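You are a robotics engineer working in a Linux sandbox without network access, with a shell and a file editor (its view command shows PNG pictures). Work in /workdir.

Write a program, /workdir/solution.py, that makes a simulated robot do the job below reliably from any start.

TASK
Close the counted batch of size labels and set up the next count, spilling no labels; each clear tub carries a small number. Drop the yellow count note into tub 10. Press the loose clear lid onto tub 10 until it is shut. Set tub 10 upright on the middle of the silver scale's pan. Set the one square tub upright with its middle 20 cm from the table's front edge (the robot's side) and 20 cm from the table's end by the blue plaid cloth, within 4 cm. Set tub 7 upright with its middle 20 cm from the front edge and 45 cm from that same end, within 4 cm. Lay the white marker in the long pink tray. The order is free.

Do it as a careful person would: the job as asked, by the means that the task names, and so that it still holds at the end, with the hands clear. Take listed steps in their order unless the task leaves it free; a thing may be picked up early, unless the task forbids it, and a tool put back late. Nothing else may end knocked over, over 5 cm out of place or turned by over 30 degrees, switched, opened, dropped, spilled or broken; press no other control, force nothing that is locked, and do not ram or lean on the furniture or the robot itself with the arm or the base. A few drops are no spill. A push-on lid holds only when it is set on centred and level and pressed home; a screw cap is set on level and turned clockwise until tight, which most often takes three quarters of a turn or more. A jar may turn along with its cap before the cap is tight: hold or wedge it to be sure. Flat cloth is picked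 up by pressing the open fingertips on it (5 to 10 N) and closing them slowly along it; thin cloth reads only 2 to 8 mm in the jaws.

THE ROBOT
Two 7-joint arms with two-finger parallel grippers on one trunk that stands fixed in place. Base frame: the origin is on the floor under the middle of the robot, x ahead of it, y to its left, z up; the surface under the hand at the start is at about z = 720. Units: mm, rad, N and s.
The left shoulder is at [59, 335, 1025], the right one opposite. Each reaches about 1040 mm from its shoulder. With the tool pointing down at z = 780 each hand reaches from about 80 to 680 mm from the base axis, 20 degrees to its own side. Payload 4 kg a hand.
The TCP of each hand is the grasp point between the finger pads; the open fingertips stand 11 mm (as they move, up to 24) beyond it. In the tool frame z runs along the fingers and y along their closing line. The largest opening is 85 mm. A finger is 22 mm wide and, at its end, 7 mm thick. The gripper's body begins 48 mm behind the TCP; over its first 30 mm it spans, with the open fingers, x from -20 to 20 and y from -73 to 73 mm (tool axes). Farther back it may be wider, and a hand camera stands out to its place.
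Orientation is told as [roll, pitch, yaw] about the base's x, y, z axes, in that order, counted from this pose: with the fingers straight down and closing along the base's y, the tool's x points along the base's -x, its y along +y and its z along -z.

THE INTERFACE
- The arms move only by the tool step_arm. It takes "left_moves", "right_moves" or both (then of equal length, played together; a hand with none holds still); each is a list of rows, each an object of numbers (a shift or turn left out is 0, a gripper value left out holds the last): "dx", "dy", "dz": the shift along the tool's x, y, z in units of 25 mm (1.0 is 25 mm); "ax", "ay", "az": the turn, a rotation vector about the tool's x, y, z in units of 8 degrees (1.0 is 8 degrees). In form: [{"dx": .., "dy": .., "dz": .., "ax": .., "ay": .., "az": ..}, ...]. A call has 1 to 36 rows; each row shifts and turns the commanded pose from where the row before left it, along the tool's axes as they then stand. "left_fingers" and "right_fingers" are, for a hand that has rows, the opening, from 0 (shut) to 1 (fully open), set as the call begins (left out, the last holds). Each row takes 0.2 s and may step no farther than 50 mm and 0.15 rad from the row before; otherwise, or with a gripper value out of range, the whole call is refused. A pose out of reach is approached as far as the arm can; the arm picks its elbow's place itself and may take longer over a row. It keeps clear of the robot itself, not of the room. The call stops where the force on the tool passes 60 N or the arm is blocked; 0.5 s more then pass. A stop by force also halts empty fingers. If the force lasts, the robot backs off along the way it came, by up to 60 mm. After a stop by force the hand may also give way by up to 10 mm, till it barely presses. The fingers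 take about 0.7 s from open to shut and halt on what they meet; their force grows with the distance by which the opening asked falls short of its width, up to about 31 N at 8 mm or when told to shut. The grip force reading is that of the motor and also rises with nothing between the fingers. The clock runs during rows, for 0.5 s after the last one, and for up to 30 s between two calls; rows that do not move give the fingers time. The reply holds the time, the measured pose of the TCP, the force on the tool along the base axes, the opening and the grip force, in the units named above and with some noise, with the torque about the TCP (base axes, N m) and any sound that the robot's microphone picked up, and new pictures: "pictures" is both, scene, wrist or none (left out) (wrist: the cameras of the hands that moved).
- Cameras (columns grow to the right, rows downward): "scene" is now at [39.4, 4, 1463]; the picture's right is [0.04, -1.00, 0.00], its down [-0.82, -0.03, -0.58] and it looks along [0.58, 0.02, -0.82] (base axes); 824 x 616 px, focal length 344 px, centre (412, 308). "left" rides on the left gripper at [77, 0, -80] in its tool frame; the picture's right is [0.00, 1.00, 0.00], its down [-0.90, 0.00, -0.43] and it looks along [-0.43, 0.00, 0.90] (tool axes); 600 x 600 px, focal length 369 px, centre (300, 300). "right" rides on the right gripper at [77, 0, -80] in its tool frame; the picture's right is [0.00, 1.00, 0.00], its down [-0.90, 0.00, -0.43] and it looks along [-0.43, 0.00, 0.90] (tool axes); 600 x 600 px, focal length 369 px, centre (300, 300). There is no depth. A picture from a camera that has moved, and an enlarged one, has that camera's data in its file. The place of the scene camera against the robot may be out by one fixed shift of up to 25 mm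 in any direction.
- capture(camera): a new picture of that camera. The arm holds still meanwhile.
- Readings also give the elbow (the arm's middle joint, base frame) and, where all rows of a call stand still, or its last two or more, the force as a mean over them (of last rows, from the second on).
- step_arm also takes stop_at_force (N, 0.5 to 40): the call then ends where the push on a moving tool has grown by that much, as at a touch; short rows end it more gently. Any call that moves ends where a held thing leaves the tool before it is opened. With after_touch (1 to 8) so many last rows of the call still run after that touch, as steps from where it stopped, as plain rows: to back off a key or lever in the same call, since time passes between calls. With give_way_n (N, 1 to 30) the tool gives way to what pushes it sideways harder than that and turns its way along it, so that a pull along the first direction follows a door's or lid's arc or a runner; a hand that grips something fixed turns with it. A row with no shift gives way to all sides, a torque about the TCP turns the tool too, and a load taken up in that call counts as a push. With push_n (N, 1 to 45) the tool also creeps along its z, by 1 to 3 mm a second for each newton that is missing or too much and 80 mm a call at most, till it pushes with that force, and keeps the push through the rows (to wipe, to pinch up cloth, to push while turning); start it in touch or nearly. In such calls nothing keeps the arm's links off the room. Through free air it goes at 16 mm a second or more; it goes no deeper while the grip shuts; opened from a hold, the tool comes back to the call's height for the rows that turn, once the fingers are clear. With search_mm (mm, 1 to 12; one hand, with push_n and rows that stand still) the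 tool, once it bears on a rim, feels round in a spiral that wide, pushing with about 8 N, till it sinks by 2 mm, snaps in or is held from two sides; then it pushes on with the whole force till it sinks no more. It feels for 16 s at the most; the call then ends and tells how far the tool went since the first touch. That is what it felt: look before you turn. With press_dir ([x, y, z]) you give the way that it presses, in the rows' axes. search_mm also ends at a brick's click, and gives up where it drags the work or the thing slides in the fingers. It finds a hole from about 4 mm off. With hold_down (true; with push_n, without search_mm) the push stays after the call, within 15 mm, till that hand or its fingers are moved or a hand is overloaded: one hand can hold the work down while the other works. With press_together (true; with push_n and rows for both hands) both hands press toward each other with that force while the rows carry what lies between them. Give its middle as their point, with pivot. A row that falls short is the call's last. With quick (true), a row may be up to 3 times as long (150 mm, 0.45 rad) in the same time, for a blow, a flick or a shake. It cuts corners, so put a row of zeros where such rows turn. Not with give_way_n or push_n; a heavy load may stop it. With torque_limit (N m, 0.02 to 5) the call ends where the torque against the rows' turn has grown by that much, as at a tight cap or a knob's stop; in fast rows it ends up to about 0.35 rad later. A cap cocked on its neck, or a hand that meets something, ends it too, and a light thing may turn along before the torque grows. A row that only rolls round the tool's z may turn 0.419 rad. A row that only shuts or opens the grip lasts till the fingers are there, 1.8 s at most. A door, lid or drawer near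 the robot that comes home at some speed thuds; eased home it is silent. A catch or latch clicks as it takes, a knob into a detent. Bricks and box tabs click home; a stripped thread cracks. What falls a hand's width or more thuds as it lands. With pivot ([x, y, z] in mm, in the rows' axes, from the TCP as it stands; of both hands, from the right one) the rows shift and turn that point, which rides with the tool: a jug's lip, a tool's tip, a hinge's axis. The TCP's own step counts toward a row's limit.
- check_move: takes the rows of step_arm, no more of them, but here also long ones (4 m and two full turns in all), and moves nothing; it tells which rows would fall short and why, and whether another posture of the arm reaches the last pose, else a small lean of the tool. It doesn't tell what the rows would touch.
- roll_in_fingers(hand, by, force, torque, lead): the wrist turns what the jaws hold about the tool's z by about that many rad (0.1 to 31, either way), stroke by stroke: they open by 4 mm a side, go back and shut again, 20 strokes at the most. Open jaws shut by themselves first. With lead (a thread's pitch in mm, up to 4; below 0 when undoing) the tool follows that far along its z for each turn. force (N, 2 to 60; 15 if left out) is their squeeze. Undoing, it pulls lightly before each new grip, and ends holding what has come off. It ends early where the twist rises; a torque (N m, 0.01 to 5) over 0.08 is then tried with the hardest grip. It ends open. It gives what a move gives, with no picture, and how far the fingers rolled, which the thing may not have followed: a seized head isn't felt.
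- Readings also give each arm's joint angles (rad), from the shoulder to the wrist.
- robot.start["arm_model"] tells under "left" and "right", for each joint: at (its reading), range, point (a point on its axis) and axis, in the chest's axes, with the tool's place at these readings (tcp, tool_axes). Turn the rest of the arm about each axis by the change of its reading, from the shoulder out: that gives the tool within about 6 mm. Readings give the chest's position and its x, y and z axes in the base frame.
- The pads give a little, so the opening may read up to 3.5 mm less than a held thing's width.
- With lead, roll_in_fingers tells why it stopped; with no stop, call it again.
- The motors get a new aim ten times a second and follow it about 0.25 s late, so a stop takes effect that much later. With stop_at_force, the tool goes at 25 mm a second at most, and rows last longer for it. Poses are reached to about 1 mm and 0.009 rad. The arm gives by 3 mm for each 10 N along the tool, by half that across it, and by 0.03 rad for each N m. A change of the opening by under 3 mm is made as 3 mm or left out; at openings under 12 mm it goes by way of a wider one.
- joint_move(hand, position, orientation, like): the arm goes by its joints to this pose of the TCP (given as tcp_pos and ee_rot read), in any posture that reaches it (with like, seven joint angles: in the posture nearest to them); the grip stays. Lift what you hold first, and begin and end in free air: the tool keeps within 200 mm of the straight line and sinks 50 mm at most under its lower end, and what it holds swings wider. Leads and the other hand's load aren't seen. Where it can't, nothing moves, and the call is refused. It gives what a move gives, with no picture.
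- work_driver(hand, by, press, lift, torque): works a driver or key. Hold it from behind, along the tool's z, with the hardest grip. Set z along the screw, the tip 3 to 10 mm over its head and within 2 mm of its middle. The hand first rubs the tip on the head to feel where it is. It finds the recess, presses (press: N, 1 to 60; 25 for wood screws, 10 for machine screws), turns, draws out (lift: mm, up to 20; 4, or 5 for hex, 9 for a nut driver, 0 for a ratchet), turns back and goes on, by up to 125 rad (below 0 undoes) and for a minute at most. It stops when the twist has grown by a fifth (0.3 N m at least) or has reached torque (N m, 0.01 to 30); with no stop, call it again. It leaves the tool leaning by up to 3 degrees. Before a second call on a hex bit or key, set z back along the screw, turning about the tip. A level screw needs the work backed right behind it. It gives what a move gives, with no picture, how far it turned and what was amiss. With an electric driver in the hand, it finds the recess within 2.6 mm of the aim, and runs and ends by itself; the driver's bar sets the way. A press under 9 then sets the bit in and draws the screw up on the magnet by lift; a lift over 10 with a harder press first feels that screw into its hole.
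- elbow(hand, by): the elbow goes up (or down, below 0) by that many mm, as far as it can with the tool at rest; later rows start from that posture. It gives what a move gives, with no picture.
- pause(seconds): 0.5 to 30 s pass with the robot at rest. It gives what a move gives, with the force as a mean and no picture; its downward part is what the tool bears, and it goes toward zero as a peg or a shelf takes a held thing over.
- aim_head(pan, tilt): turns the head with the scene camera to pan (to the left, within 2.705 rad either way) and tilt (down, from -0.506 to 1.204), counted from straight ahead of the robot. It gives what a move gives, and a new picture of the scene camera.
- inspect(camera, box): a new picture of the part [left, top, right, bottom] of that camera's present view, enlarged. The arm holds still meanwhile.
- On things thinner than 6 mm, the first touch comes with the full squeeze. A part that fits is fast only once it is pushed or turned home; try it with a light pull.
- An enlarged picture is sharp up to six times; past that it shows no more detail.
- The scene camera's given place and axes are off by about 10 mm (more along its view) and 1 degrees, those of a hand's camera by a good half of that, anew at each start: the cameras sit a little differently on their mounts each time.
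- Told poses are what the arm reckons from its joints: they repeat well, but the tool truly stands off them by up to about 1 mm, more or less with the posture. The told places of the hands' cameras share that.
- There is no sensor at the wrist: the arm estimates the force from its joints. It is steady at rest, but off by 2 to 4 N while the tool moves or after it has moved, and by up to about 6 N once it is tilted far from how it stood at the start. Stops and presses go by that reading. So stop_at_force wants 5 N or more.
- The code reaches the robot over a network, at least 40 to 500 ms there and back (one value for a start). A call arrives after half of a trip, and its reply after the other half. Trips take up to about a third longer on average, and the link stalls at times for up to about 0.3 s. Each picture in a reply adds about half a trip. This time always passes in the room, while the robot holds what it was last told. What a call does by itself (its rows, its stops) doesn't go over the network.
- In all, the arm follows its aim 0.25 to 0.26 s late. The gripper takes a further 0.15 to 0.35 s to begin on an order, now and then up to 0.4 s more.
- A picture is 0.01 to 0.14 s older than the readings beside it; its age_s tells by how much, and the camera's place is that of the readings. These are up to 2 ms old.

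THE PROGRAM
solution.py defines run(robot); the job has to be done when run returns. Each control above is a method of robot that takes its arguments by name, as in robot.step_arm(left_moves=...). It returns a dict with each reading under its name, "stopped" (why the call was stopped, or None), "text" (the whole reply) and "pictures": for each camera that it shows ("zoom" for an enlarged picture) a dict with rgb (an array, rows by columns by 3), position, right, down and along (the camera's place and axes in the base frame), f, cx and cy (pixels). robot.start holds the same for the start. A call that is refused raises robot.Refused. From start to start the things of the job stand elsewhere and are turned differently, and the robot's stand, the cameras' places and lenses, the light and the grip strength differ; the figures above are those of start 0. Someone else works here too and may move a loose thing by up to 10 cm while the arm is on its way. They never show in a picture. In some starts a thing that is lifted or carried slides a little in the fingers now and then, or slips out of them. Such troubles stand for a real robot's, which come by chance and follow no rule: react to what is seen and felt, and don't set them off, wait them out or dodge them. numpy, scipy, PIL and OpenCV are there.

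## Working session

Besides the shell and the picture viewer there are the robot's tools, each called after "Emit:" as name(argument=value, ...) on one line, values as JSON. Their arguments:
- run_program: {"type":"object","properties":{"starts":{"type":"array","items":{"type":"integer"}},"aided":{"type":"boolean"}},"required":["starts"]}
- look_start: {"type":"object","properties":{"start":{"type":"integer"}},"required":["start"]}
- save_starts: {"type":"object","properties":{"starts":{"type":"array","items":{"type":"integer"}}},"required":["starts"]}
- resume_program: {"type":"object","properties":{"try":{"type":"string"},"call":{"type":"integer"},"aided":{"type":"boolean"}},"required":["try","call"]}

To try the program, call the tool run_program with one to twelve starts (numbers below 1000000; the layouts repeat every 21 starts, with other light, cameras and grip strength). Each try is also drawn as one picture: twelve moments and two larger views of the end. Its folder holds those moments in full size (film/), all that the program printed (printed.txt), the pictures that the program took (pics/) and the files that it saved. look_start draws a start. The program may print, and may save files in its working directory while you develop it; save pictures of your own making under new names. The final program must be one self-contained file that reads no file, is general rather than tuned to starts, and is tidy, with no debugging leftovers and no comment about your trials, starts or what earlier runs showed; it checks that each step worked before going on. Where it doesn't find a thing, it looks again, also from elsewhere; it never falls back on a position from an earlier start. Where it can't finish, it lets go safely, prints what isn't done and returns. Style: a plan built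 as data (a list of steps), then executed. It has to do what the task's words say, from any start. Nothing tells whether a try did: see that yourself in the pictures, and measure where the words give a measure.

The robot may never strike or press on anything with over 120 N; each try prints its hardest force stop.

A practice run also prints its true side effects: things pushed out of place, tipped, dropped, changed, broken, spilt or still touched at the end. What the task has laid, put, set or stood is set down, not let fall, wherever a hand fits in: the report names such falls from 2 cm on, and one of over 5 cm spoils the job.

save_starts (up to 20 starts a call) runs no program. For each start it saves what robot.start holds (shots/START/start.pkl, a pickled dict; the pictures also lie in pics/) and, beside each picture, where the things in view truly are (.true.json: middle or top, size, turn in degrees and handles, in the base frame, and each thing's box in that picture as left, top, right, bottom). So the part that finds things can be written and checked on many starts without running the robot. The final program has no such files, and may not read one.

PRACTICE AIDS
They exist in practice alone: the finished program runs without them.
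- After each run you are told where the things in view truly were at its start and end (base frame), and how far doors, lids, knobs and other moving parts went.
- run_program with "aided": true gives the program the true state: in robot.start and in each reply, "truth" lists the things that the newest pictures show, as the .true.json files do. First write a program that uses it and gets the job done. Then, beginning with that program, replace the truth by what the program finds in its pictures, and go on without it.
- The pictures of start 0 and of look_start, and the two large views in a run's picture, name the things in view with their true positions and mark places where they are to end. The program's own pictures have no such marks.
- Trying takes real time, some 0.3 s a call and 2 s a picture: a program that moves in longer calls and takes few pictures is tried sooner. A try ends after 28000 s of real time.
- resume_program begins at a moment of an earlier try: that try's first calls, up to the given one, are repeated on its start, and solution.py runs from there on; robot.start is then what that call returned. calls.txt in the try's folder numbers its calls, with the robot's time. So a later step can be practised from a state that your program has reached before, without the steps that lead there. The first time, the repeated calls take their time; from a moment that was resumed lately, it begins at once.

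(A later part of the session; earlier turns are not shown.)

View /workdir/my/a.png

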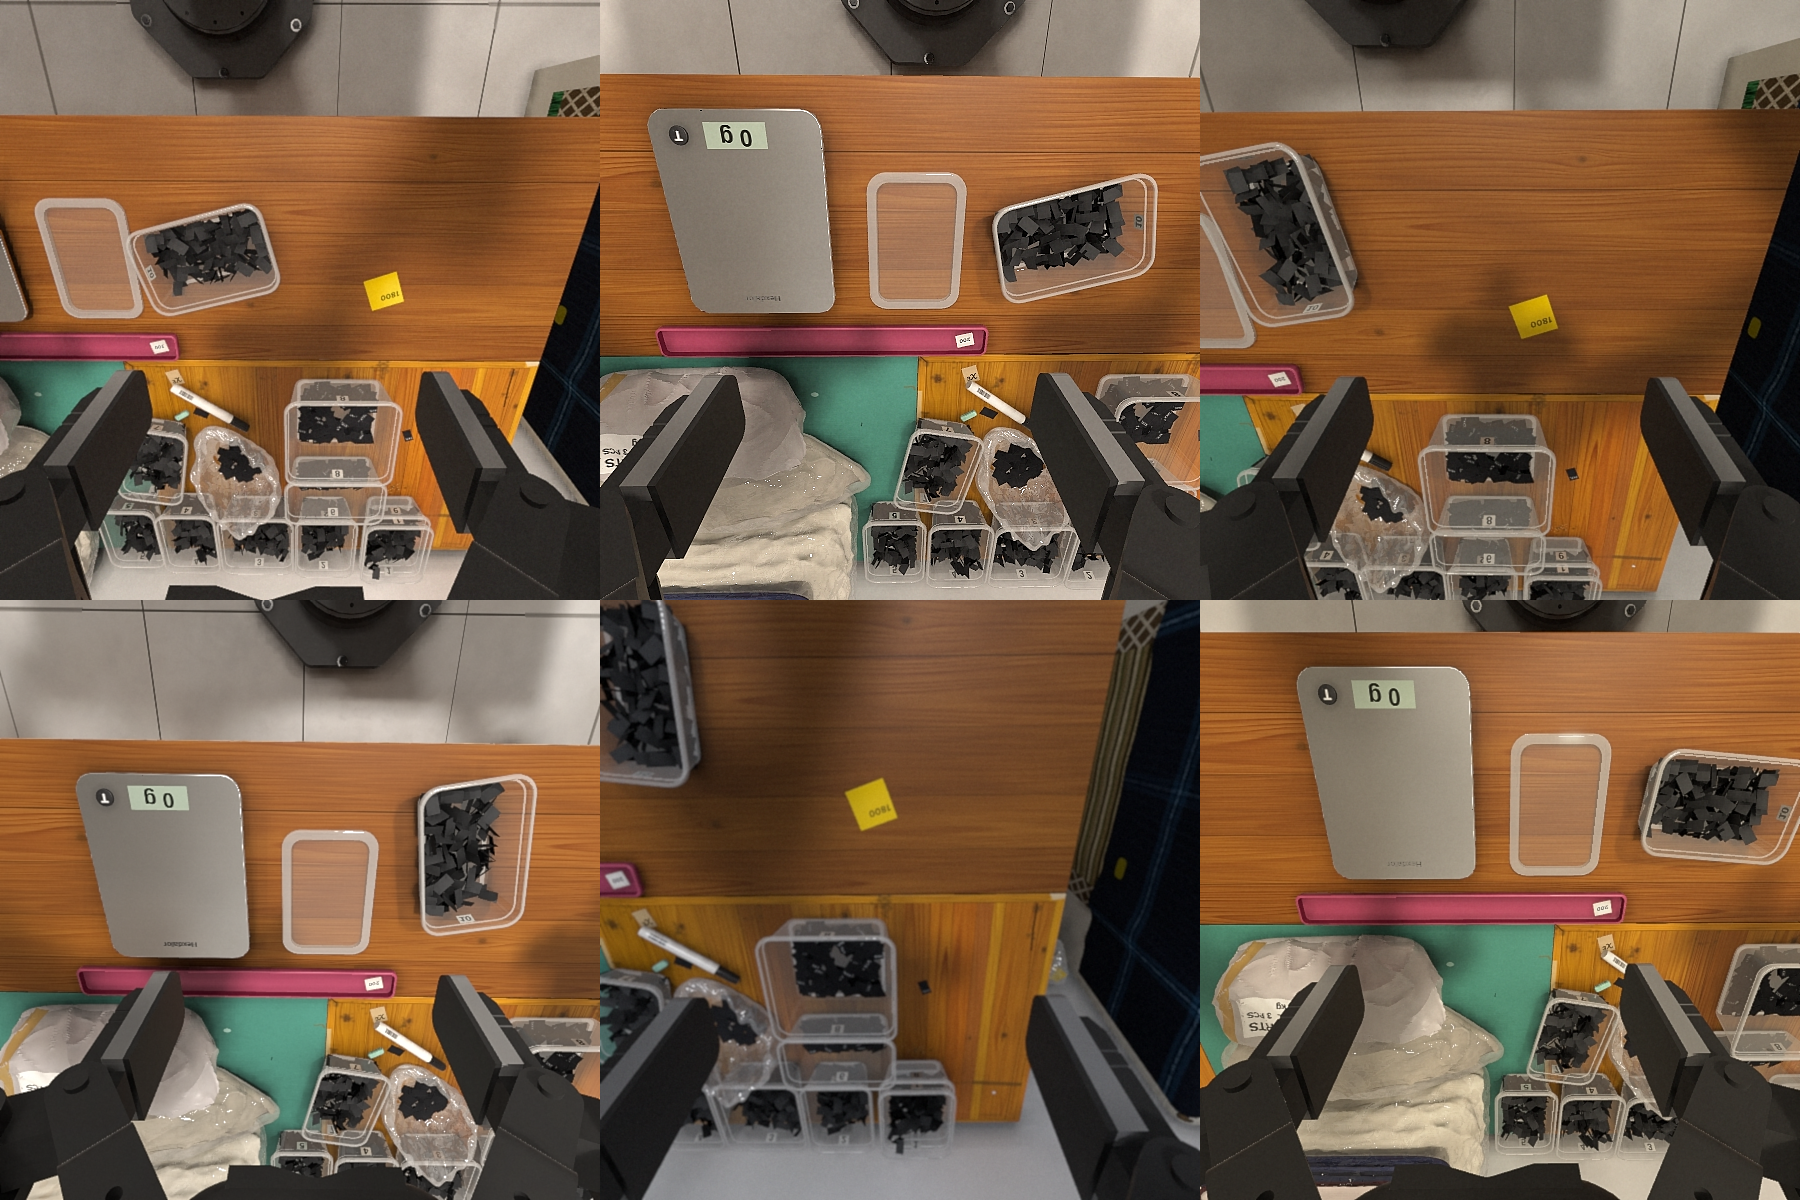

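```bash
cd /workdir; mkdir -p dev; cat > dev/base.py <<'E'
import numpy as np, cv2, pickle
from scipy.spatial.transform import Rotation as Rot
np.set_printoptions(precision=2, suppress=True)
R0 = np.diag([-1.0, 1.0, -1.0])
def rpy_to_R(rpy): return Rot.from_euler('xyz', rpy).as_matrix() @ R0
def R_to_rpy(R): return Rot.from_matrix(R @ R0).as_euler('xyz')
def rot(axis, deg): return Rot.from_rotvec(np.radians(deg)*np.array(axis,float)/np.linalg.norm(axis)).as_matrix()
X,Y,Z=np.eye(3)
def ori(yaw=0, pitch=0, roll=0):
    # pitch>0: fingers lean forward (away along the yawed +x)
    return rot(Z,yaw)@rot(Y,-pitch)@rot(X,roll)@R0
class Rob:
    def __init__(s, robot):
        s.r=robot; s.last=robot.start
    def pose(s,h): return np.array(s.last[h+'_tcp_pos'],float), rpy_to_R(s.last[h+'_ee_rot'])
    def rows(s,p0,Ra,p1,Rb,step=40,astep=0.13,n=None):
        rv=Rot.from_matrix(Ra.T@Rb).as_rotvec()
        n=n or max(1,int(np.ceil(max(np.linalg.norm(p1-p0)/step,np.linalg.norm(rv)/astep))))
        out=[];Rc=Ra
        for i in range(n):
            d=Rc.T@(p1-p0)/n/25; a=np.degrees(rv/n)/8
            out.append(dict(dx=d[0],dy=d[1],dz=d[2],ax=a[0],ay=a[1],az=a[2]))
            Rc=Rc@Rot.from_rotvec(rv/n).as_matrix()
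        return [{k:float(v) for k,v in r.items()} for r in out]
    def step(s,h,rows,fingers=None,**kw):
        a={h+'_moves':rows}
        if fingers is not None: a[h+'_fingers']=float(fingers)
        s.last=s.r.step_arm(**a,**kw)
        return s.last
    def go(s,h,p,R=None,fingers=None,step=40,astep=0.13,**kw):
        p0,Ra=s.pose(h); p=np.array(p,float); R=Ra if R is None else R
        rows=s.rows(p0,Ra,p,R,step,astep)
        while rows:
            o=s.step(h,rows[:36],fingers,**kw); rows=rows[36:]
            if o['stopped']: break
        q,Rq=s.pose(h)
        print(h,'go',p,'err',q-p,'rot',np.degrees(Rot.from_matrix(Rq@R.T).as_rotvec()),'F',o[h+'_force'],'w',o[h+'_grip_width'],o[h+'_gripper_force'],o['stopped'] or '')
        return o
    def grip(s,h,w,n=1,**kw):
        o=s.step(h,[{}]*n,w/85.,**kw)
        print(h,'grip',w,'->',o[h+'_grip_width'],o[h+'_gripper_force'],'F',o[h+'_force'],o[h+'_tcp_pos'],o['stopped'] or '')
        return o
    def cap(s,c):
        o=s.r.capture(camera=c); return o['pictures'][c]
    def zoom(s,c,box):
        o=s.r.inspect(camera=c,box=[int(b) for b in box]); return o['pictures']['zoom']
def project(pic,P):
    d=np.asarray(P,float)-pic['position']
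    z=d@pic['along']
    return np.stack([pic['cx']+pic['f']*(d@pic['right'])/z, pic['cy']+pic['f']*(d@pic['down'])/z],-1)
E
cat > dev/mk.sh <<'E'
#!/bin/bash
cat /workdir/dev/base.py /workdir/dev/$1 > /workdir/solution.py
E
chmod +x dev/mk.sh
cat > dev/e1.py <<'E'
def run(robot):
    r=Rob(robot)
    print([m for m in dir(robot) if not m.startswith('_')])
    # start 10 geometry (offset 0)
    def view(h,tcp,R,targets,half=60):
        r.go(h,tcp,R)
        pic=r.cap(h)
        for t in targets:
            u,v=project(pic,t)
            z=r.zoom(h,[u-half,v-half,u+half,v+half])
            print({k:(v if k!='rgb' else v.shape) for k,v in z.items()})
    view('right',[420,-120,850],ori(0,0),[[450,-120,723]],150)
    print(r.last['text'])
    view('right',[330,-120,790],ori(0,35),[[450,-120,723],[380,-120,723]],110)
    view('left',[480,260,830],ori(0,0),[[490,260,721]],80)
    view('left',[420,260,770],ori(0,30),[[490,260,721]],80)
    view('left',[450,260,830],ori(0,0),[])
    view('left',[400,220,790],ori(-90,35),[[390,32,760]],150)
    r.go('left',[450,260,950],ori(0,0))
    view('left',[600,120,950],ori(0,10),[[700,206,760],[684,8,727],[778,-84,750]],130)
E
dev/mk.sh e1.py
```

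```text
(no output)
```

Emit:
run_program(starts=[10], aided=true)

```text
start 10: the program crashed; ended at 34 s after 24 calls; force stops 0; side effects: none; picture: runs/004_start10/film.png
truly, at the start (base frame, mm): count note middle [490.0, 260.0, 721.0], its own corners [[461.0, 273.0, 722.0], [476.0, 232.0, 722.0], [519.0, 247.0, 720.0], [504.0, 288.0, 720.0]], 100% lying open; number 10 tub middle [390.0, 32.0, 749.0], turned -80.0 degrees; kitchen scale pan top [438.0, -300.0, 738.0], turned -90.0 degrees; marker pen middle [684.0, 8.0, 727.0], turned -37.0 degrees; pen tray top [575.0, -235.0, 724.0], turned -90.0 degrees; number 7 tub middle [778.0, -84.0, 742.0], turned -101.0 degrees; square number 8 tub middle [700.0, 206.0, 756.0], turned -90.0 degrees; kitchen scale middle [420.0, -300.0, 729.0], turned -90.0 degrees; tub lid middle [450.0, -120.0, 723.0], turned -90.0 degrees; kitchen scale tare button middle [334.0, -355.0, 739.0], slid to -0.0 (shut 0.0, open 2.0); xxxl size label middle [647.0, 243.0, 727.0], its own corners [[653.0, 256.0, 725.0], [639.0, 254.0, 725.0], [642.0, 230.0, 727.0], [656.0, 232.0, 728.0]], 100% lying open; xxxl size label middle [655.0, 236.0, 730.0], its own corners [[659.0, 222.0, 731.0], [668.0, 232.0, 733.0], [652.0, 249.0, 728.0], [642.0, 239.0, 728.0]], 100% lying open; xxxl size label middle [650.0, 214.0, 729.0], its own corners [[659.0, 224.0, 730.0], [645.0, 227.0, 729.0], [641.0, 203.0, 728.0], [654.0, 201.0, 730.0]], 100% lying open; xxxl size label middle [657.0, 208.0, 731.0], its own corners [[649.0, 197.0, 732.0], [643.0, 209.0, 732.0], [665.0, 219.0, 730.0], [671.0, 206.0, 730.0]], 100% lying open; xxxl size label middle [642.0, 182.0, 728.0], its own corners [[648.0, 194.0, 730.0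], [636.0, 193.0, 725.0], [635.0, 170.0, 726.0], [648.0, 170.0, 733.0]], 100% lying open; xxxl size label middle [661.0, 207.0, 732.0], its own corners [[648.0, 205.0, 733.0], [657.0, 194.0, 734.0], [675.0, 210.0, 730.0], [665.0, 221.0, 731.0]], 100% lying open
truly, at the end (base frame, mm): count note middle [490.0, 260.0, 721.0], its own corners [[461.0, 273.0, 722.0], [476.0, 232.0, 722.0], [519.0, 247.0, 720.0], [504.0, 288.0, 720.0]], 100% lying open; number 10 tub middle [390.0, 32.0, 749.0], turned -80.0 degrees; kitchen scale pan top [438.0, -300.0, 738.0], turned -90.0 degrees; marker pen middle [684.0, 8.0, 727.0], turned -37.0 degrees; pen tray top [575.0, -235.0, 724.0], turned -90.0 degrees; number 7 tub middle [778.0, -84.0, 742.0], turned -101.0 degrees; square number 8 tub middle [700.0, 206.0, 756.0], turned -90.0 degrees; tub lid middle [450.0, -120.0, 723.0], turned -90.0 degrees; kitchen scale middle [420.0, -300.0, 729.0], turned -90.0 degrees; xxxl size label middle [648.0, 174.0, 729.0], its own corners [[644.0, 187.0, 727.0], [657.0, 185.0, 731.0], [653.0, 161.0, 731.0], [640.0, 163.0, 728.0]], 100% lying open; xxxl size label middle [669.0, 157.0, 730.0], its own corners [[680.0, 166.0, 730.0], [682.0, 153.0, 730.0], [659.0, 148.0, 729.0], [656.0, 162.0, 731.0]], 100% lying open; xxxl size label middle [642.0, 182.0, 728.0], its own corners [[648.0, 194.0, 730.0], [636.0, 193.0, 725.0], [635.0, 170.0, 726.0], [648.0, 170.0, 733.0]], 100% lying open; xxxl size label middle [656.0, 165.0, 727.0], its own corners [[665.0, 175.0, 728.0], [652.0, 178.0, 726.0], [647.0, 155.0, 726.0], [660.0, 152.0, 727.0]], 100% lying open; xxxl size label middle [649.0, 176.0, 728.0], its own corners [[659.0, 167.0, 730.0], [662.0, 181.0, 730.0], [640.0, 185.0,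 725.0], [637.0, 172.0, 725.0]], 100% lying open; xxxl size label middle [670.0, 161.0, 729.0], its own corners [[683.0, 156.0, 728.0], [681.0, 170.0, 730.0], [658.0, 166.0, 731.0], [659.0, 153.0, 728.0]], 100% lying open; xxxl size label middle [671.0, 175.0, 730.0], its own corners [[680.0, 186.0, 729.0], [685.0, 173.0, 729.0], [663.0, 164.0, 732.0], [658.0, 178.0, 731.0]], 100% lying open
truly, parts that move: kitchen scale tare button slides from 0 (shut) to 2 (open) mm: -0 at the start, -0 to -0 on the way, -0 at the end
ray([ 0.,  1., -0.]), 'down': array([ 0.9 , -0.  ,  0.43]), 'along': array([ 0.43, -0.  , -0.9 ]), 'f': 1382.6, 'cx': 300.0, 'cy': 315.0, 'age_s': 0.034, 'rgb': (600, 600, 3)}
left go [420. 260. 770.] err [9.1 0.  9.4] rot [ 0.    4.27 -0.11] F [-0.5, -0.6, 2.2] w 85.3 0.0 
{'position': array([325.4, 259.6, 818. ]), 'right': array([0., 1., 0.]), 'down': array([ 0.63, -0.  ,  0.78]), 'along': array([ 0.78, -0.  , -0.63]), 'f': 1382.6, 'cx': 296.2, 'cy': 97.5, 'age_s': 0.048, 'rgb': (600, 600, 3)}
left go [450. 260. 830.] err [ 0.6 -0.5  0.5] rot [-0.11 -0.11  0.17] F [0.9, 2.5, 0.5] w 85.3 0.1 
left go [400. 220. 790.] err [8.2 7.4 6.6] rot [ 5.02  4.98 15.36] F [-1.2, 2.5, 1.1] w 85.3 0.0 
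{'position': array([382.2, 329.8, 828.8]), 'right': array([ 0.96,  0.27, -0.08]), 'down': array([ 0.21, -0.54,  0.81]), 'along': array([ 0.18, -0.8 , -0.57]), 'f': 737.4, 'cx': 478.0, 'cy': 20.0, 'age_s': 0.033, 'rgb': (600, 600, 3)}
left go [450. 260. 950.] err [-0.1  0.4 -0.1] rot [ 0.11 -0.17 -0.29] F [-1.0, 0.8, -0.5] w 85.3 0.0 
left go [600. 120. 950.] err [ 0.2  0.1 -0.3] rot [-0.    0.43  0.17] F [0.9, 0.9, 2.3] w 85.3 0.0 
{'position': array([ 510.9,  119.5, 1015.4]), 'right': array([-0.,  1., -0.]), 'down': array([0.82, 0.  , 0.58]), 'along': array([ 0.58, -0.  , -0.82]), 'f': 850.8, 'cx': 69.2, 'cy': 281.5, 'age_s': 0.026, 'rgb': (600, 600, 3)}
{'position': array([ 510.9,  119.5, 1015.4]), 'right': array([-0.,  1., -0.]), 'down': array([0.82, 0.  , 0.58]), 'along': array([ 0.58, -0.  , -0.82]), 'f': 850.8, 'cx': 583.8, 'cy': 366.9, 'age_s': 0.041, 'rgb': (600, 600, 3)}
Traceback (most recent call last):
  File "solution.py", line 70, in run
    view('left',[600,120,950],ori(0,10),[[700,206,760],[684,8,727],[778,-84,750]],130)
    ~~~~^^^^^^^^^^^^^^^^^^^^^^^^^^^^^^^^^^^^^^^^^^^^^^^^^^^^^^^^^^^^^^^^^^^^^^^^^^^^^^
  File "solution.py", line 60, in view
    z=r.zoom(h,[u-half,v-half,u+half,v+half])
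  File "solution.py", line 46, in zoom
    o=s.r.inspect(camera=c,box=[int(b) for b in box]); return o['pictures']['zoom']
Refused: -32 is not a number from 0 to 600
```

```bash
cd /workdir; ls runs/004_start10 runs/004_start10/pics; head -c 3500 runs/004_start10/printed.txt; cat runs/004_start10/calls.txt; cat > dev/mont.py <<'E'
import sys
from PIL import Image
def mont(files,out='/workdir/my/a.png',cols=3,size=None):
    ims=[Image.open(f).convert('RGB') for f in files]
    if size: ims=[m.resize((size,int(size*m.height/m.width))) for m in ims]
    w=max(m.width for m in ims);h=max(m.height for m in ims)
    cols=min(cols,len(ims))
    W=Image.new('RGB',(w*cols,h*((len(ims)+cols-1)//cols)))
    for i,m in enumerate(ims): W.paste(m,((i%cols)*w,(i//cols)*h))
    W.save(out)
if __name__=='__main__':
    a=sys.argv[1:]; cols=3; size=None; out='/workdir/my/a.png'
    while a[0].startswith('-'):
        if a[0]=='-c': cols=int(a[1])
        if a[0]=='-s': size=int(a[1])
        if a[0]=='-o': out=a[1]
        a=a[2:]
    mont(a,out,cols,size)
E
python3 dev/mont.py -c 4 -s 500 runs/004_start10/pics/*zoom*.png
```

```text
runs/004_start10:
calls.txt
film
film.png
pics
printed.txt
solution.py

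runs/004_start10/pics:
000_left.json
000_left.png
000_right.json
000_right.png
000_scene.json
000_scene.png
002_right.json
002_right.png
003_zoom.json
003_zoom.png
006_right.json
006_right.png
007_zoom.json
007_zoom.png
008_zoom.json
008_zoom.png
010_left.json
010_left.png
011_zoom.json
011_zoom.png
014_left.json
014_left.png
015_zoom.json
015_zoom.png
018_left.json
018_left.png
021_left.json
021_left.png
022_zoom.json
022_zoom.png
026_left.json
026_left.png
027_zoom.json
027_zoom.png
028_zoom.json
028_zoom.png
['Refused', 'start']
right go [ 420. -120.  850.] err [-0.8  0.6 -0.5] rot [-0.11  0.    0.  ] F [-0.2, -2.3, 1.7] w 85.3 0.1 
{'position': array([ 343. , -119.7,  929.8]), 'right': array([ 0.,  1., -0.]), 'down': array([ 0.9 , -0.  ,  0.43]), 'along': array([ 0.43, -0.  , -0.9 ]), 'f': 737.4, 'cx': 300.0, 'cy': 276.0, 'age_s': 0.05, 'rgb': (600, 600, 3)}
time_s: 2.3
left_tcp_pos: [477.4, 260.2, 1074.5]
left_ee_rot: [0.0, 0.0, 0.0]
left_force: [-0.7, 0.1, 0.2]
left_ft_torque: [0.0, -0.18, 0.01]
left_grip_width: 85.3
left_gripper_force: 0.0
left_joint angles: [-0.199, 0.312, -0.506, 1.435, 0.15, 1.433, 2.834]
left_elbow: [182.0, 360.9, 1425.9]
right_tcp_pos: [419.2, -119.4, 849.5]
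right_ee_rot: [-0.002, 0.0, 0.0]
right_force: [-0.2, -2.3, 1.7]
right_ft_torque: [0.27, -0.13, -0.1]
right_grip_width: 85.3
right_gripper_force: 0.1
right_joint angles: [-0.065, 0.714, -0.915, 1.873, 0.709, 0.922, 1.953]
right_elbow: [330.0, -356.2, 1345.8]
right joints allow a turn about the tool's z of: [6.283, -1.571]
chest position: [0.0, -0.2, 1024.8]
chest axes: [[1.0, 0.0, 0.0], [0.0, 1.0, 0.0], [0.0, 0.0, 1.0]]
head pan, tilt: [0.054, 1.033]
right go [ 330. -120.  790.] err [1.  2.6 1. ] rot [ 0.    0.05 -0.11] F [0.0, -2.8, 1.1] w 85.3 0.1 
{'position': array([ 222.8, -117.2,  812.8]), 'right': array([ 0.,  1., -0.]), 'down': array([0.5 , 0.  , 0.87]), 'along': array([ 0.87, -0.  , -0.5 ]), 'f': 1005.5, 'cx': 308.2, 'cy': 155.5, 'age_s': 0.045, 'rgb': (600, 600, 3)}
{'position': array([ 222.8, -117.2,  812.8]), 'right': array([ 0.,  1., -0.]), 'down': array([0.5 , 0.  , 0.87]), 'along': array([ 0.87, -0.  , -0.5 ]), 'f': 1005.5, 'cx': 313.6, 'cy': 300.0, 'age_s': 0.027, 'rgb': (600, 600, 3)}
left go [480. 260. 830.] err [-0.5  0.5 -0.3] rot [0.   0.11 0.  ] F [0.6, -0.4, 0.6] w 85.3 0.0 
{'position': array([402.9, 259.9, 910.1]), 'right': array([ 0.,  1., -0.]), 'down': array([ 0.9 , -0.  ,  0.43]), 'along': array([ 0.43, -0.  , -0.9 ]), 'f': 1382.6, 'cx': 300.0, 'cy': 315.0, 'age_s': 0.034, 'rgb': (600, 600, 3)}
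left go [420. 260. 770.] err [9.1 0.  9.4] rot [ 0.    4.27 -0.11] F [-0.5, -0.6, 2.2] w 85.3 0.0 
{'position': array([325.4, 259.6, 818. ]), 'right': array([0., 1., 0.]), 'down': array([ 0.63, -0.  ,  0.78]), 'along': array([ 0.78, -0.  , -0.63]), 'f': 1382.6, 'cx': 296.2, 'cy': 97.5, 'age_s': 0.048, 'rgb': (600, 600, 3)}
left go [450. 260. 830.] err [ 0.6 -0.5  0.5] rot [-0.11 -0.11  0.17] F [0.9, 2.5, 0.5] w 85.3 0.1 
left go [400. 220. 790.] err [8.2 7.4 6.6] rot [ 5.02  4.98 15.36] F [-1.2, 2.5, 1.1] w 85.3 0.0 
{'position': array([382.2, 329.8, 828.8]), 'right': array([ 0.96,  0.27, -0.08]), 'down': array([ 0.21, -0.54,  0.81]), 'along': array([ 0.18, -0.8 , -0.57]), 'f': 737.4, 'cx': 478.0, 'cy': 20.0, 'age_s': 0.033, 'rgb': (600, 600, 3)}
left go [450. 260. 950.] err [-0.1  0.4 -0.1] rot [ 0.11 -0.17 -0.29] F [-1.0, 0.8, -0.5] w 85.3 0.0 
left go [600. 120. 950.] err [ 0.2  0.1 -0.3] rot [-0.    0.43  0.17] F [0.9, 0.9, 2.3] w 85.3 0.0 
{'position': array([ 510.9,  119.5, 1015.4]), 'right': array([-0.,  1., -0.]), 'down': array([0.82, 0.  , 0.58]), 'along': array([ 0.58, -0.  , -0.82]), 'f': 850.8, 'cx': 69.2, 'cy': 281.5, 'age_s': 0.026, 'rgb': (600, 600, 3)}
{'position': array([ 510.9,  119.5, 1015.4]), 'right': array([-0.,  1., -0.]), 'down': array([0.82, 0.  , 0.58]), 'along': array([ 0.58, -0.  , -0.82]), 'f': 850.8, 'cx': 583.8, 'cy': 366.9, 'age_s': 0.041, 'rgb': (600, 600, 3)}
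Traceback (most recent call last):
2 2.8 s capture
3 3.4 s inspect
4 8.4 s step_arm
5 8.8 s capture
6 9.4 s inspect
7 10.0 s inspect
8 12.6 s step_arm
9 13.0 s capture
10 13.6 s inspect
11 16.1 s step_arm
12 16.5 s capture
13 17.1 s inspect
14 19.6 s step_arm
15 19.9 s capture
16 25.0 s step_arm
17 25.4 s capture
18 25.9 s inspect
19 29.2 s step_arm
20 31.3 s step_arm
21 31.7 s capture
22 32.3 s inspect
23 32.9 s inspect
```

View /workdir/my/a.png

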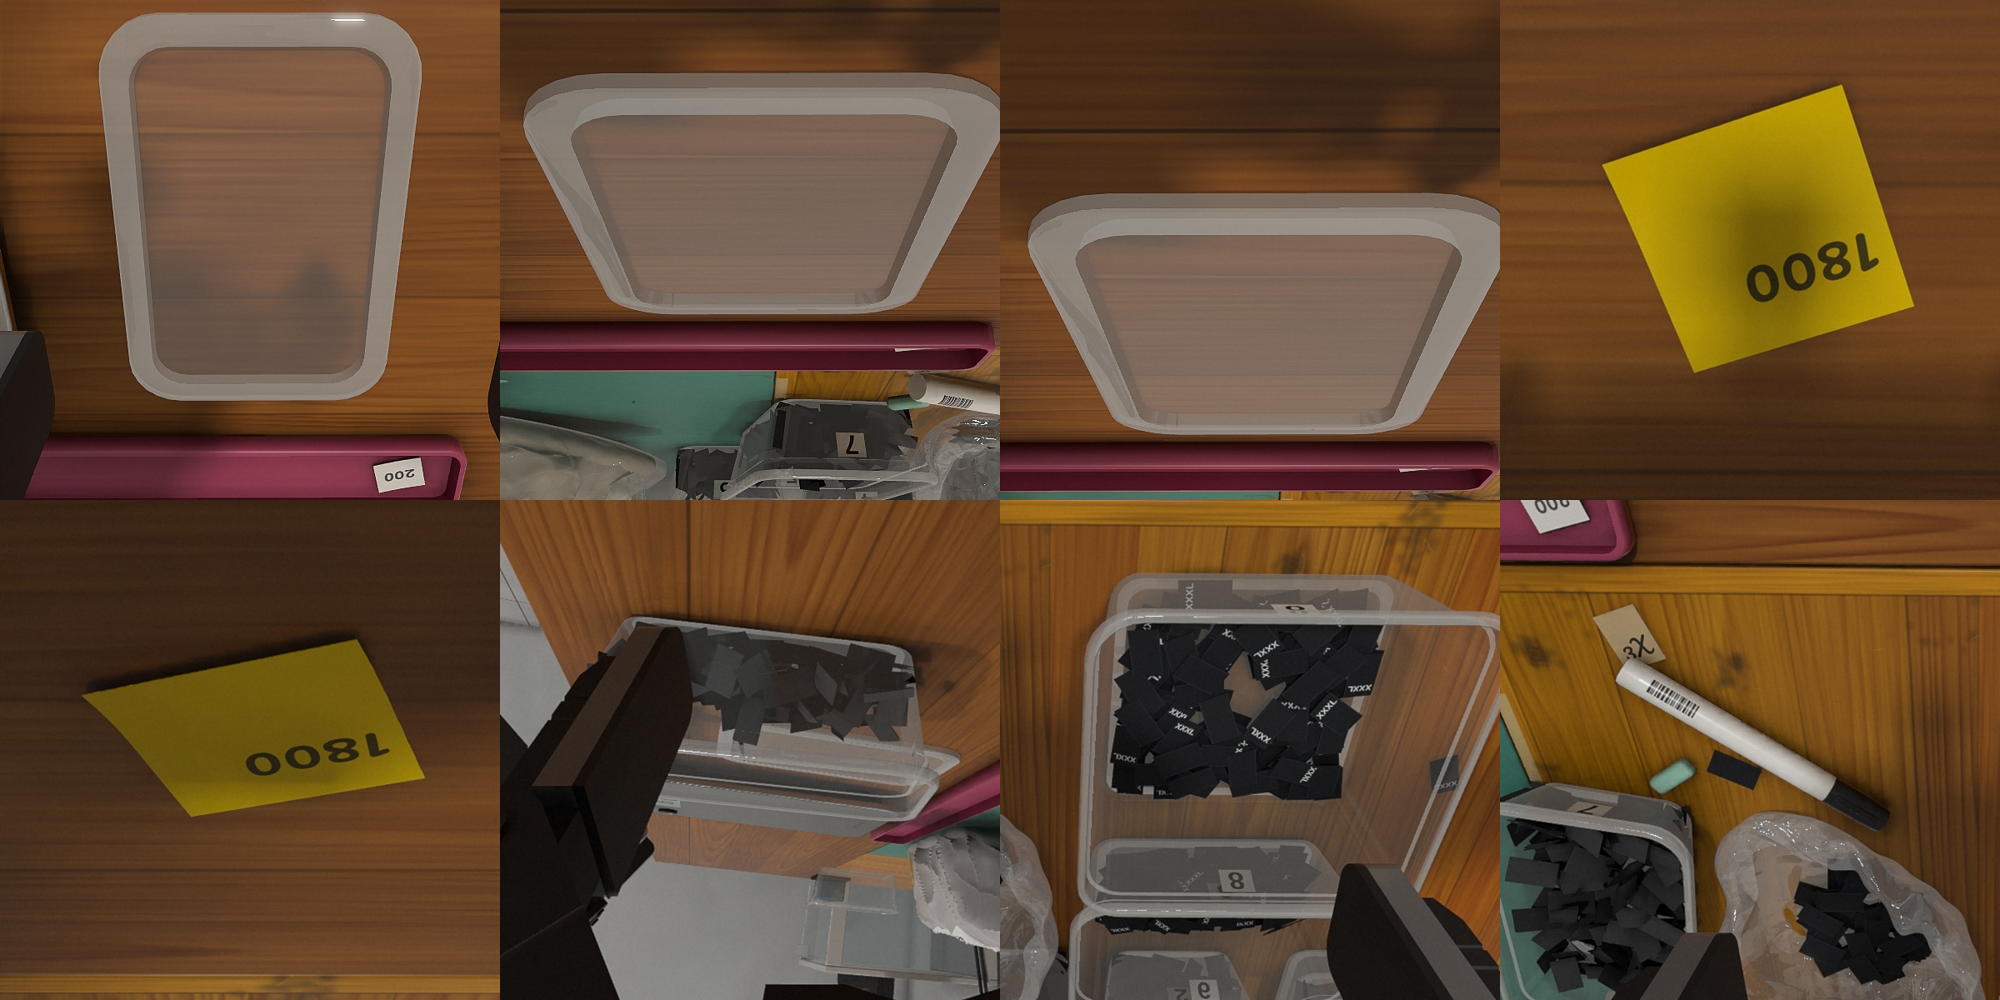

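```bash
cd /workdir; python3 - <<'E'
import cv2,numpy as np
a=cv2.imread('runs/004_start10/pics/003_zoom.png');b=cv2.imread('runs/004_start10/pics/007_zoom.png')
def st(m):
    m=m.astype(float); m=(m-40)*2.0
    return np.clip(m,0,255).astype(np.uint8)
W=np.hstack([cv2.resize(st(x),(1000,1000),interpolation=cv2.INTER_CUBIC) for x in (a,b)])
cv2.imwrite('my/a.png',W)
E
```

```text
(no output)
```

View /workdir/my/a.png

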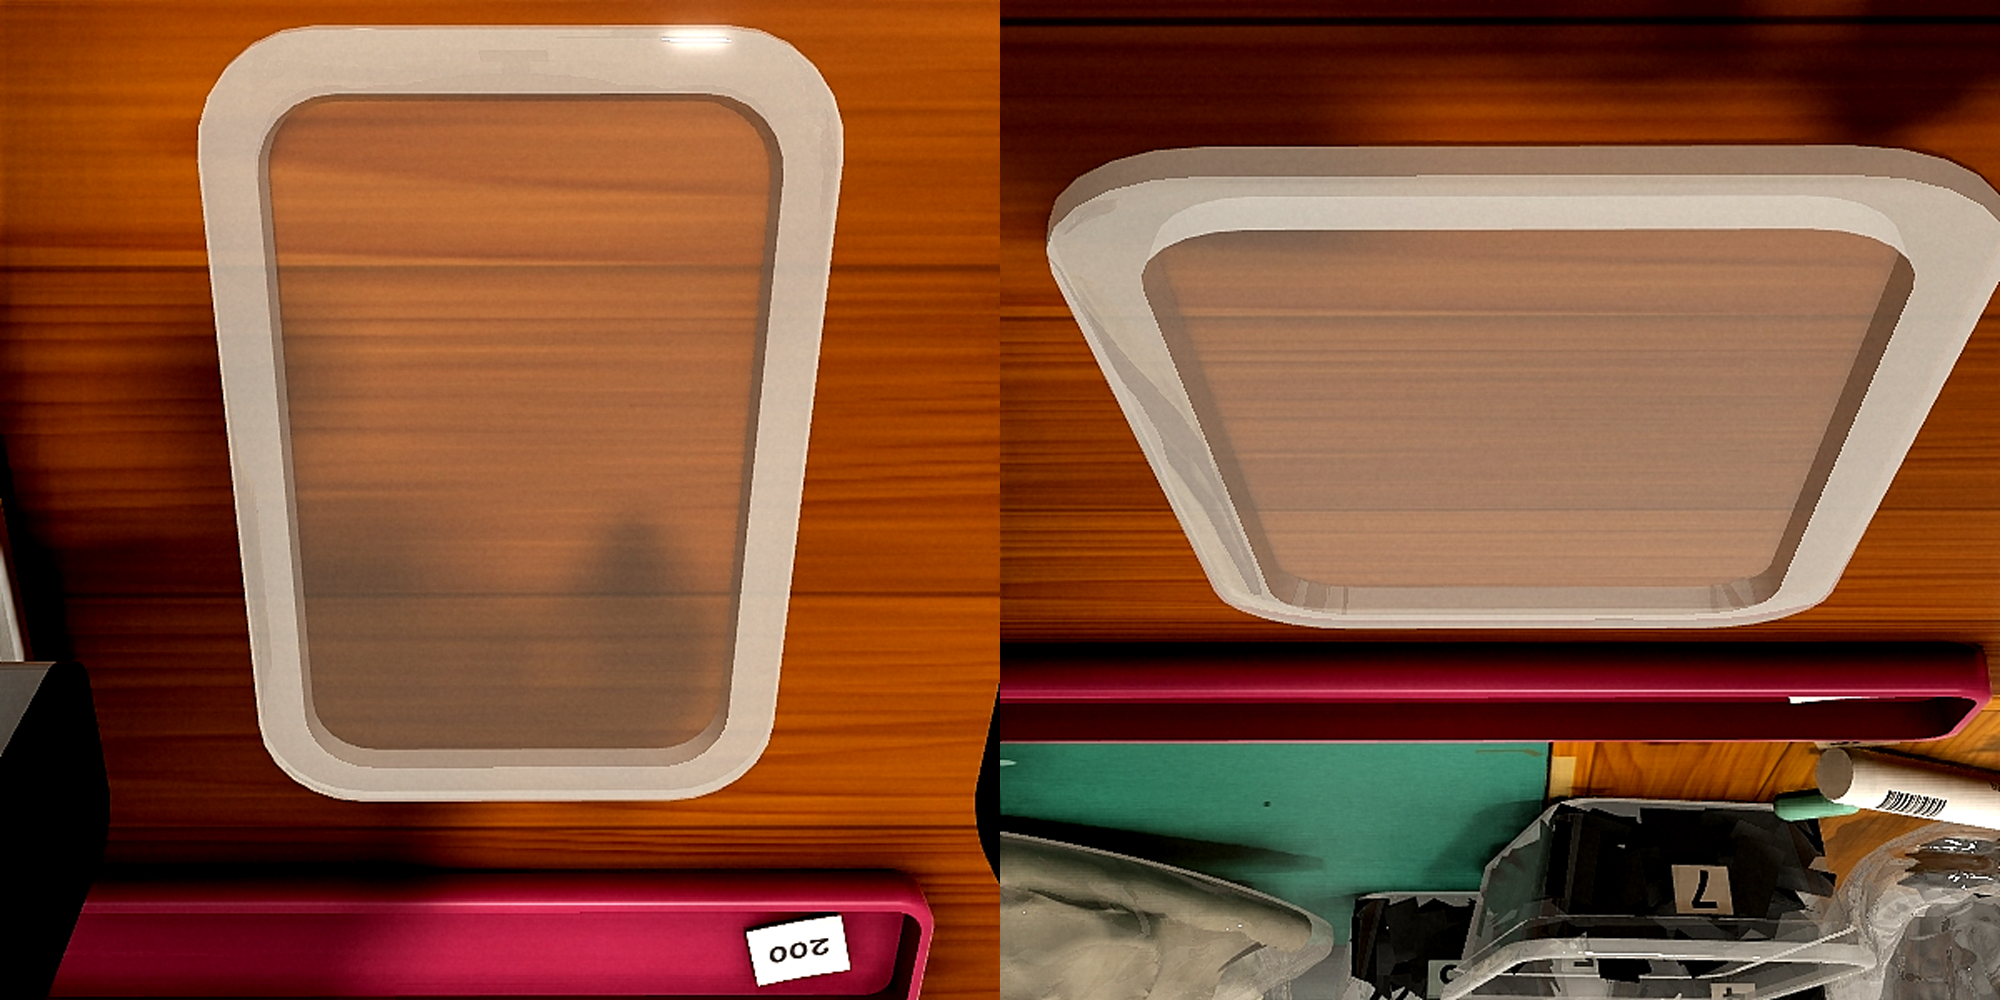

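```bash
cd /workdir; python3 - <<'E'
import re
s=open('dev/base.py').read()
s=s.replace("box=[int(b) for b in box]","box=[int(min(max(b,0),600 if c!='scene' else 824)) for b in box]")
s=s.replace("o[h+'_gripper_force'],o['stopped'] or '')\n        return o\n    def grip","o[h+'_gripper_force'],'q',o[h+'_joint angles'],o['stopped'] or '')\n        return o\n    def grip")
s+='''
def tip(w): return 11+np.sqrt(57.5**2-(37-(85-w)/2)**2)-44
def extra(o):
    return [l for l in o['text'].split('\\n') if not l.startswith(('left_','right_','chest','head','time_s','pictures'))]
'''
open('dev/base.py','w').write(s)
E
cat > dev/e2.py <<'E'
def run(robot):
    r=Rob(robot)
    def view(h,tcp,R,targets,half=60):
        r.go(h,tcp,R)
        print(extra(r.last))
        pic=r.cap(h)
        for t in targets:
            u,v=project(pic,t)
            z=r.zoom(h,[u-half,v-half,u+half,v+half])
    r.go('left',[450,300,1000],ori(0,0))
    view('right',[740,-84,900],ori(0,15),[[778,-84,750]],170)
    view('right',[660,-84,820],ori(0,35),[[740,-84,750]],130)
    r.go('right',[500,-200,950],ori(0,0))
    view('right',[390,32,880],ori(0,0),[[390,32,750]],220)
    view('right',[390,-110,800],ori(90,35),[[390,32,750]],220)
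    r.go('right',[450,-200,950],ori(0,0))
    view('left',[600,206,830],ori(0,35),[[660,206,760]],200)
    r.go('left',[500,250,1000],ori(0,0))
    for yaw in (-30,-60,-90,-120,-60,0,60,120,180,240): r.go('left',[500,250,1000],ori(yaw,0)); print(extra(r.last))
    for yaw in (-30,-60,-90,-120,-60,0,60,120,180,240): r.go('right',[500,-250,1000],ori(yaw,0)); print(extra(r.last))
    o=robot.check_move(right_moves=[dict(dx=20)])
    print(o)
E
dev/mk.sh e2.py
```

```text
(no output)
```

Emit:
run_program(starts=[10])

```text
start 10: the program ran to its end; ended at 74 s after 40 calls; force stops 0; side effects: none; picture: runs/005_start10/film.png
truly, at the start (base frame, mm): count note middle [490.0, 260.0, 721.0], its own corners [[461.0, 273.0, 722.0], [476.0, 232.0, 722.0], [519.0, 247.0, 720.0], [504.0, 288.0, 720.0]], 100% lying open; number 10 tub middle [390.0, 32.0, 749.0], turned -80.0 degrees; kitchen scale pan top [438.0, -300.0, 738.0], turned -90.0 degrees; marker pen middle [684.0, 8.0, 727.0], turned -37.0 degrees; pen tray top [575.0, -235.0, 724.0], turned -90.0 degrees; number 7 tub middle [778.0, -84.0, 742.0], turned -101.0 degrees; square number 8 tub middle [700.0, 206.0, 756.0], turned -90.0 degrees; kitchen scale middle [420.0, -300.0, 729.0], turned -90.0 degrees; tub lid middle [450.0, -120.0, 723.0], turned -90.0 degrees; kitchen scale tare button middle [334.0, -355.0, 739.0], slid to -0.0 (shut 0.0, open 2.0); xxxl size label middle [647.0, 243.0, 727.0], its own corners [[653.0, 256.0, 725.0], [639.0, 254.0, 725.0], [642.0, 230.0, 727.0], [656.0, 232.0, 728.0]], 100% lying open; xxxl size label middle [655.0, 236.0, 730.0], its own corners [[659.0, 222.0, 731.0], [668.0, 232.0, 733.0], [652.0, 249.0, 728.0], [642.0, 239.0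, 728.0]], 100% lying open; xxxl size label middle [650.0, 214.0, 729.0], its own corners [[659.0, 224.0, 730.0], [645.0, 227.0, 729.0], [641.0, 203.0, 728.0], [654.0, 201.0, 730.0]], 100% lying open; xxxl size label middle [657.0, 208.0, 731.0], its own corners [[649.0, 197.0, 732.0], [643.0, 209.0, 732.0], [665.0, 219.0, 730.0], [671.0, 206.0, 730.0]], 100% lying open; xxxl size label middle [642.0, 182.0, 728.0], its own corners [[648.0, 194.0, 730.0], [636.0, 193.0, 725.0], [635.0, 170.0, 726.0], [648.0, 170.0, 733.0]], 100% lying open; xxxl size label middle [661.0, 207.0, 732.0], its own corners [[648.0, 205.0, 733.0], [657.0, 194.0, 734.0], [675.0, 210.0, 730.0], [665.0, 221.0, 731.0]], 100% lying open
truly, at the end (base frame, mm): count note middle [490.0, 260.0, 721.0], its own corners [[461.0, 273.0, 722.0], [476.0, 232.0, 722.0], [519.0, 247.0, 720.0], [504.0, 288.0, 720.0]], 100% lying open; number 10 tub middle [390.0, 32.0, 749.0], turned -80.0 degrees; kitchen scale pan top [438.0, -300.0, 738.0], turned -90.0 degrees; marker pen middle [684.0, 8.0, 727.0], turned -37.0 degrees; pen tray top [575.0, -235.0, 724.0], turned -90.0 degrees; number 7 tub middle [778.0, -84.0, 742.0], turned -101.0 degrees; square number 8 tub middle [700.0, 206.0, 756.0], turned -90.0 degrees; kitchen scale middle [420.0, -300.0, 729.0], turned -90.0 degrees; long pink tray middle [575.0, -235.0, 725.0], turned -90.0 degrees; tub lid middle [450.0, -120.0, 723.0], turned -90.0 degrees; xxxl size label middle [647.0, 243.0, 727.0], its own corners [[653.0, 256.0, 725.0], [639.0, 254.0, 725.0], [642.0, 230.0, 727.0], [656.0, 232.0, 728.0]], 100% lying open; xxxl size label middle [655.0, 236.0, 730.0], its own corners [[659.0, 222.0, 731.0], [668.0, 232.0, 733.0], [652.0, 249.0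, 728.0], [642.0, 239.0, 728.0]], 100% lying open; xxxl size label middle [650.0, 214.0, 729.0], its own corners [[659.0, 224.0, 730.0], [645.0, 227.0, 729.0], [641.0, 203.0, 728.0], [654.0, 201.0, 730.0]], 100% lying open; xxxl size label middle [650.0, 232.0, 726.0], its own corners [[662.0, 224.0, 726.0], [649.0, 219.0, 728.0], [639.0, 240.0, 725.0], [652.0, 246.0, 726.0]], 100% lying open; xxxl size label middle [657.0, 208.0, 731.0], its own corners [[649.0, 197.0, 732.0], [643.0, 209.0, 732.0], [665.0, 219.0, 730.0], [671.0, 206.0, 730.0]], 100% lying open; xxxl size label middle [642.0, 182.0, 728.0], its own corners [[648.0, 194.0, 730.0], [636.0, 193.0, 725.0], [635.0, 170.0, 726.0], [648.0, 170.0, 733.0]], 100% lying open
truly, parts that move: kitchen scale tare button slides from 0 (shut) to 2 (open) mm: -0 at the start, -0 to -0 on the way, -0 at the end
ts allow a turn about the tool's z of: [4.363, -2.618]"]
right go [ 500. -250. 1000.] err [-0.2 -0.1  0.2] rot [-0.11 -0.2   0.02] F [-1.3, -1.2, -1.2] w 85.3 0.0 q [-0.503, 0.628, -1.166, 1.529, 0.588, 1.37, 0.337] 
["right joints allow a turn about the tool's z of: [3.84, -3.142]"]
right go [ 500. -250. 1000.] err [0.  0.  0.5] rot [-0.09  0.15  0.01] F [-0.2, -1.7, -0.1] w 85.3 0.1 q [-0.555, 0.789, -1.429, 1.518, 0.78, 1.51, 1.215] 
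["right joints allow a turn about the tool's z of: [4.887, -2.094]"]
right go [ 500. -250. 1000.] err [-0.2  0.6 -1. ] rot [ 0.11 -0.11 -0.11] F [-0.4, -1.7, 0.0] w 85.3 0.0 q [-0.557, 0.946, -1.648, 1.527, 0.948, 1.656, 2.117] 
["right joints allow a turn about the tool's z of: [5.934, -1.047]"]
right go [ 500. -250. 1000.] err [ 0.  -0.6  0.6] rot [-0.1   0.06  0.22] F [-0.4, -1.4, 0.5] w 85.3 0.0 q [-0.518, 1.094, -1.841, 1.524, 1.091, 1.834, 3.056] 
["right joints allow a turn about the tool's z of: [6.283, 0.0]"]
right go [ 500. -250. 1000.] err [-1.2  0.2 -0.5] rot [  0.01  -0.24 -52.79] F [1.3, -2.9, 0.2] w 85.3 0.1 q [-0.44, 1.26, -2.063, 1.534, 1.241, 2.049, 3.06] 
['right hand out of reach, approached as far as the arm can: row 2 (row 2: joint 6, 7 at its end (1 is at the shoulder); short by 1.0 mm and 0.105 rad)', "right joints allow a turn about the tool's z of: [6.283, 0.0]"]
right go [ 500. -250. 1000.] err [-1.1  0.  -0.3] rot [   0.04   -0.3  -112.79] F [1.3, -3.0, 0.5] w 85.3 0.1 q [-0.44, 1.258, -2.061, 1.534, 1.241, 2.049, 3.061] 
['right hand out of reach, approached as far as the arm can: row 1 (row 1: joint 6, 7 at its end (1 is at the shoulder); short by 1.0 mm and 0.122 rad)', "right joints allow a turn about the tool's z of: [6.283, 0.0]"]
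right go [ 500. -250. 1000.] err [-1.9  1.1 -0.4] rot [   0.16   -0.27 -172.33] F [1.0, -3.3, 0.0] w 85.3 0.1 q [-0.438, 1.258, -2.061, 1.538, 1.239, 2.049, 3.065] 
['right hand out of reach, approached as far as the arm can: row 1 (row 1: joint 6, 7 at its end (1 is at the shoulder); short by 1.0 mm and 0.122 rad)', "right joints allow a turn about the tool's z of: [6.283, 0.0]"]
{'stopped': None, 'text': 'right hand would fall short: row 1 (row 1: joint 6, 7 at its end (1 is at the shoulder); short by 470.0 mm and 0.0 rad; another posture of the arm reaches the last pose)', 'right hand would fall short': 'row 1 (row 1: joint 6, 7 at its end (1 is at the shoulder); short by 470.0 mm and 0.0 rad; another posture of the arm reaches the last pose)', 'pictures': {}}
```

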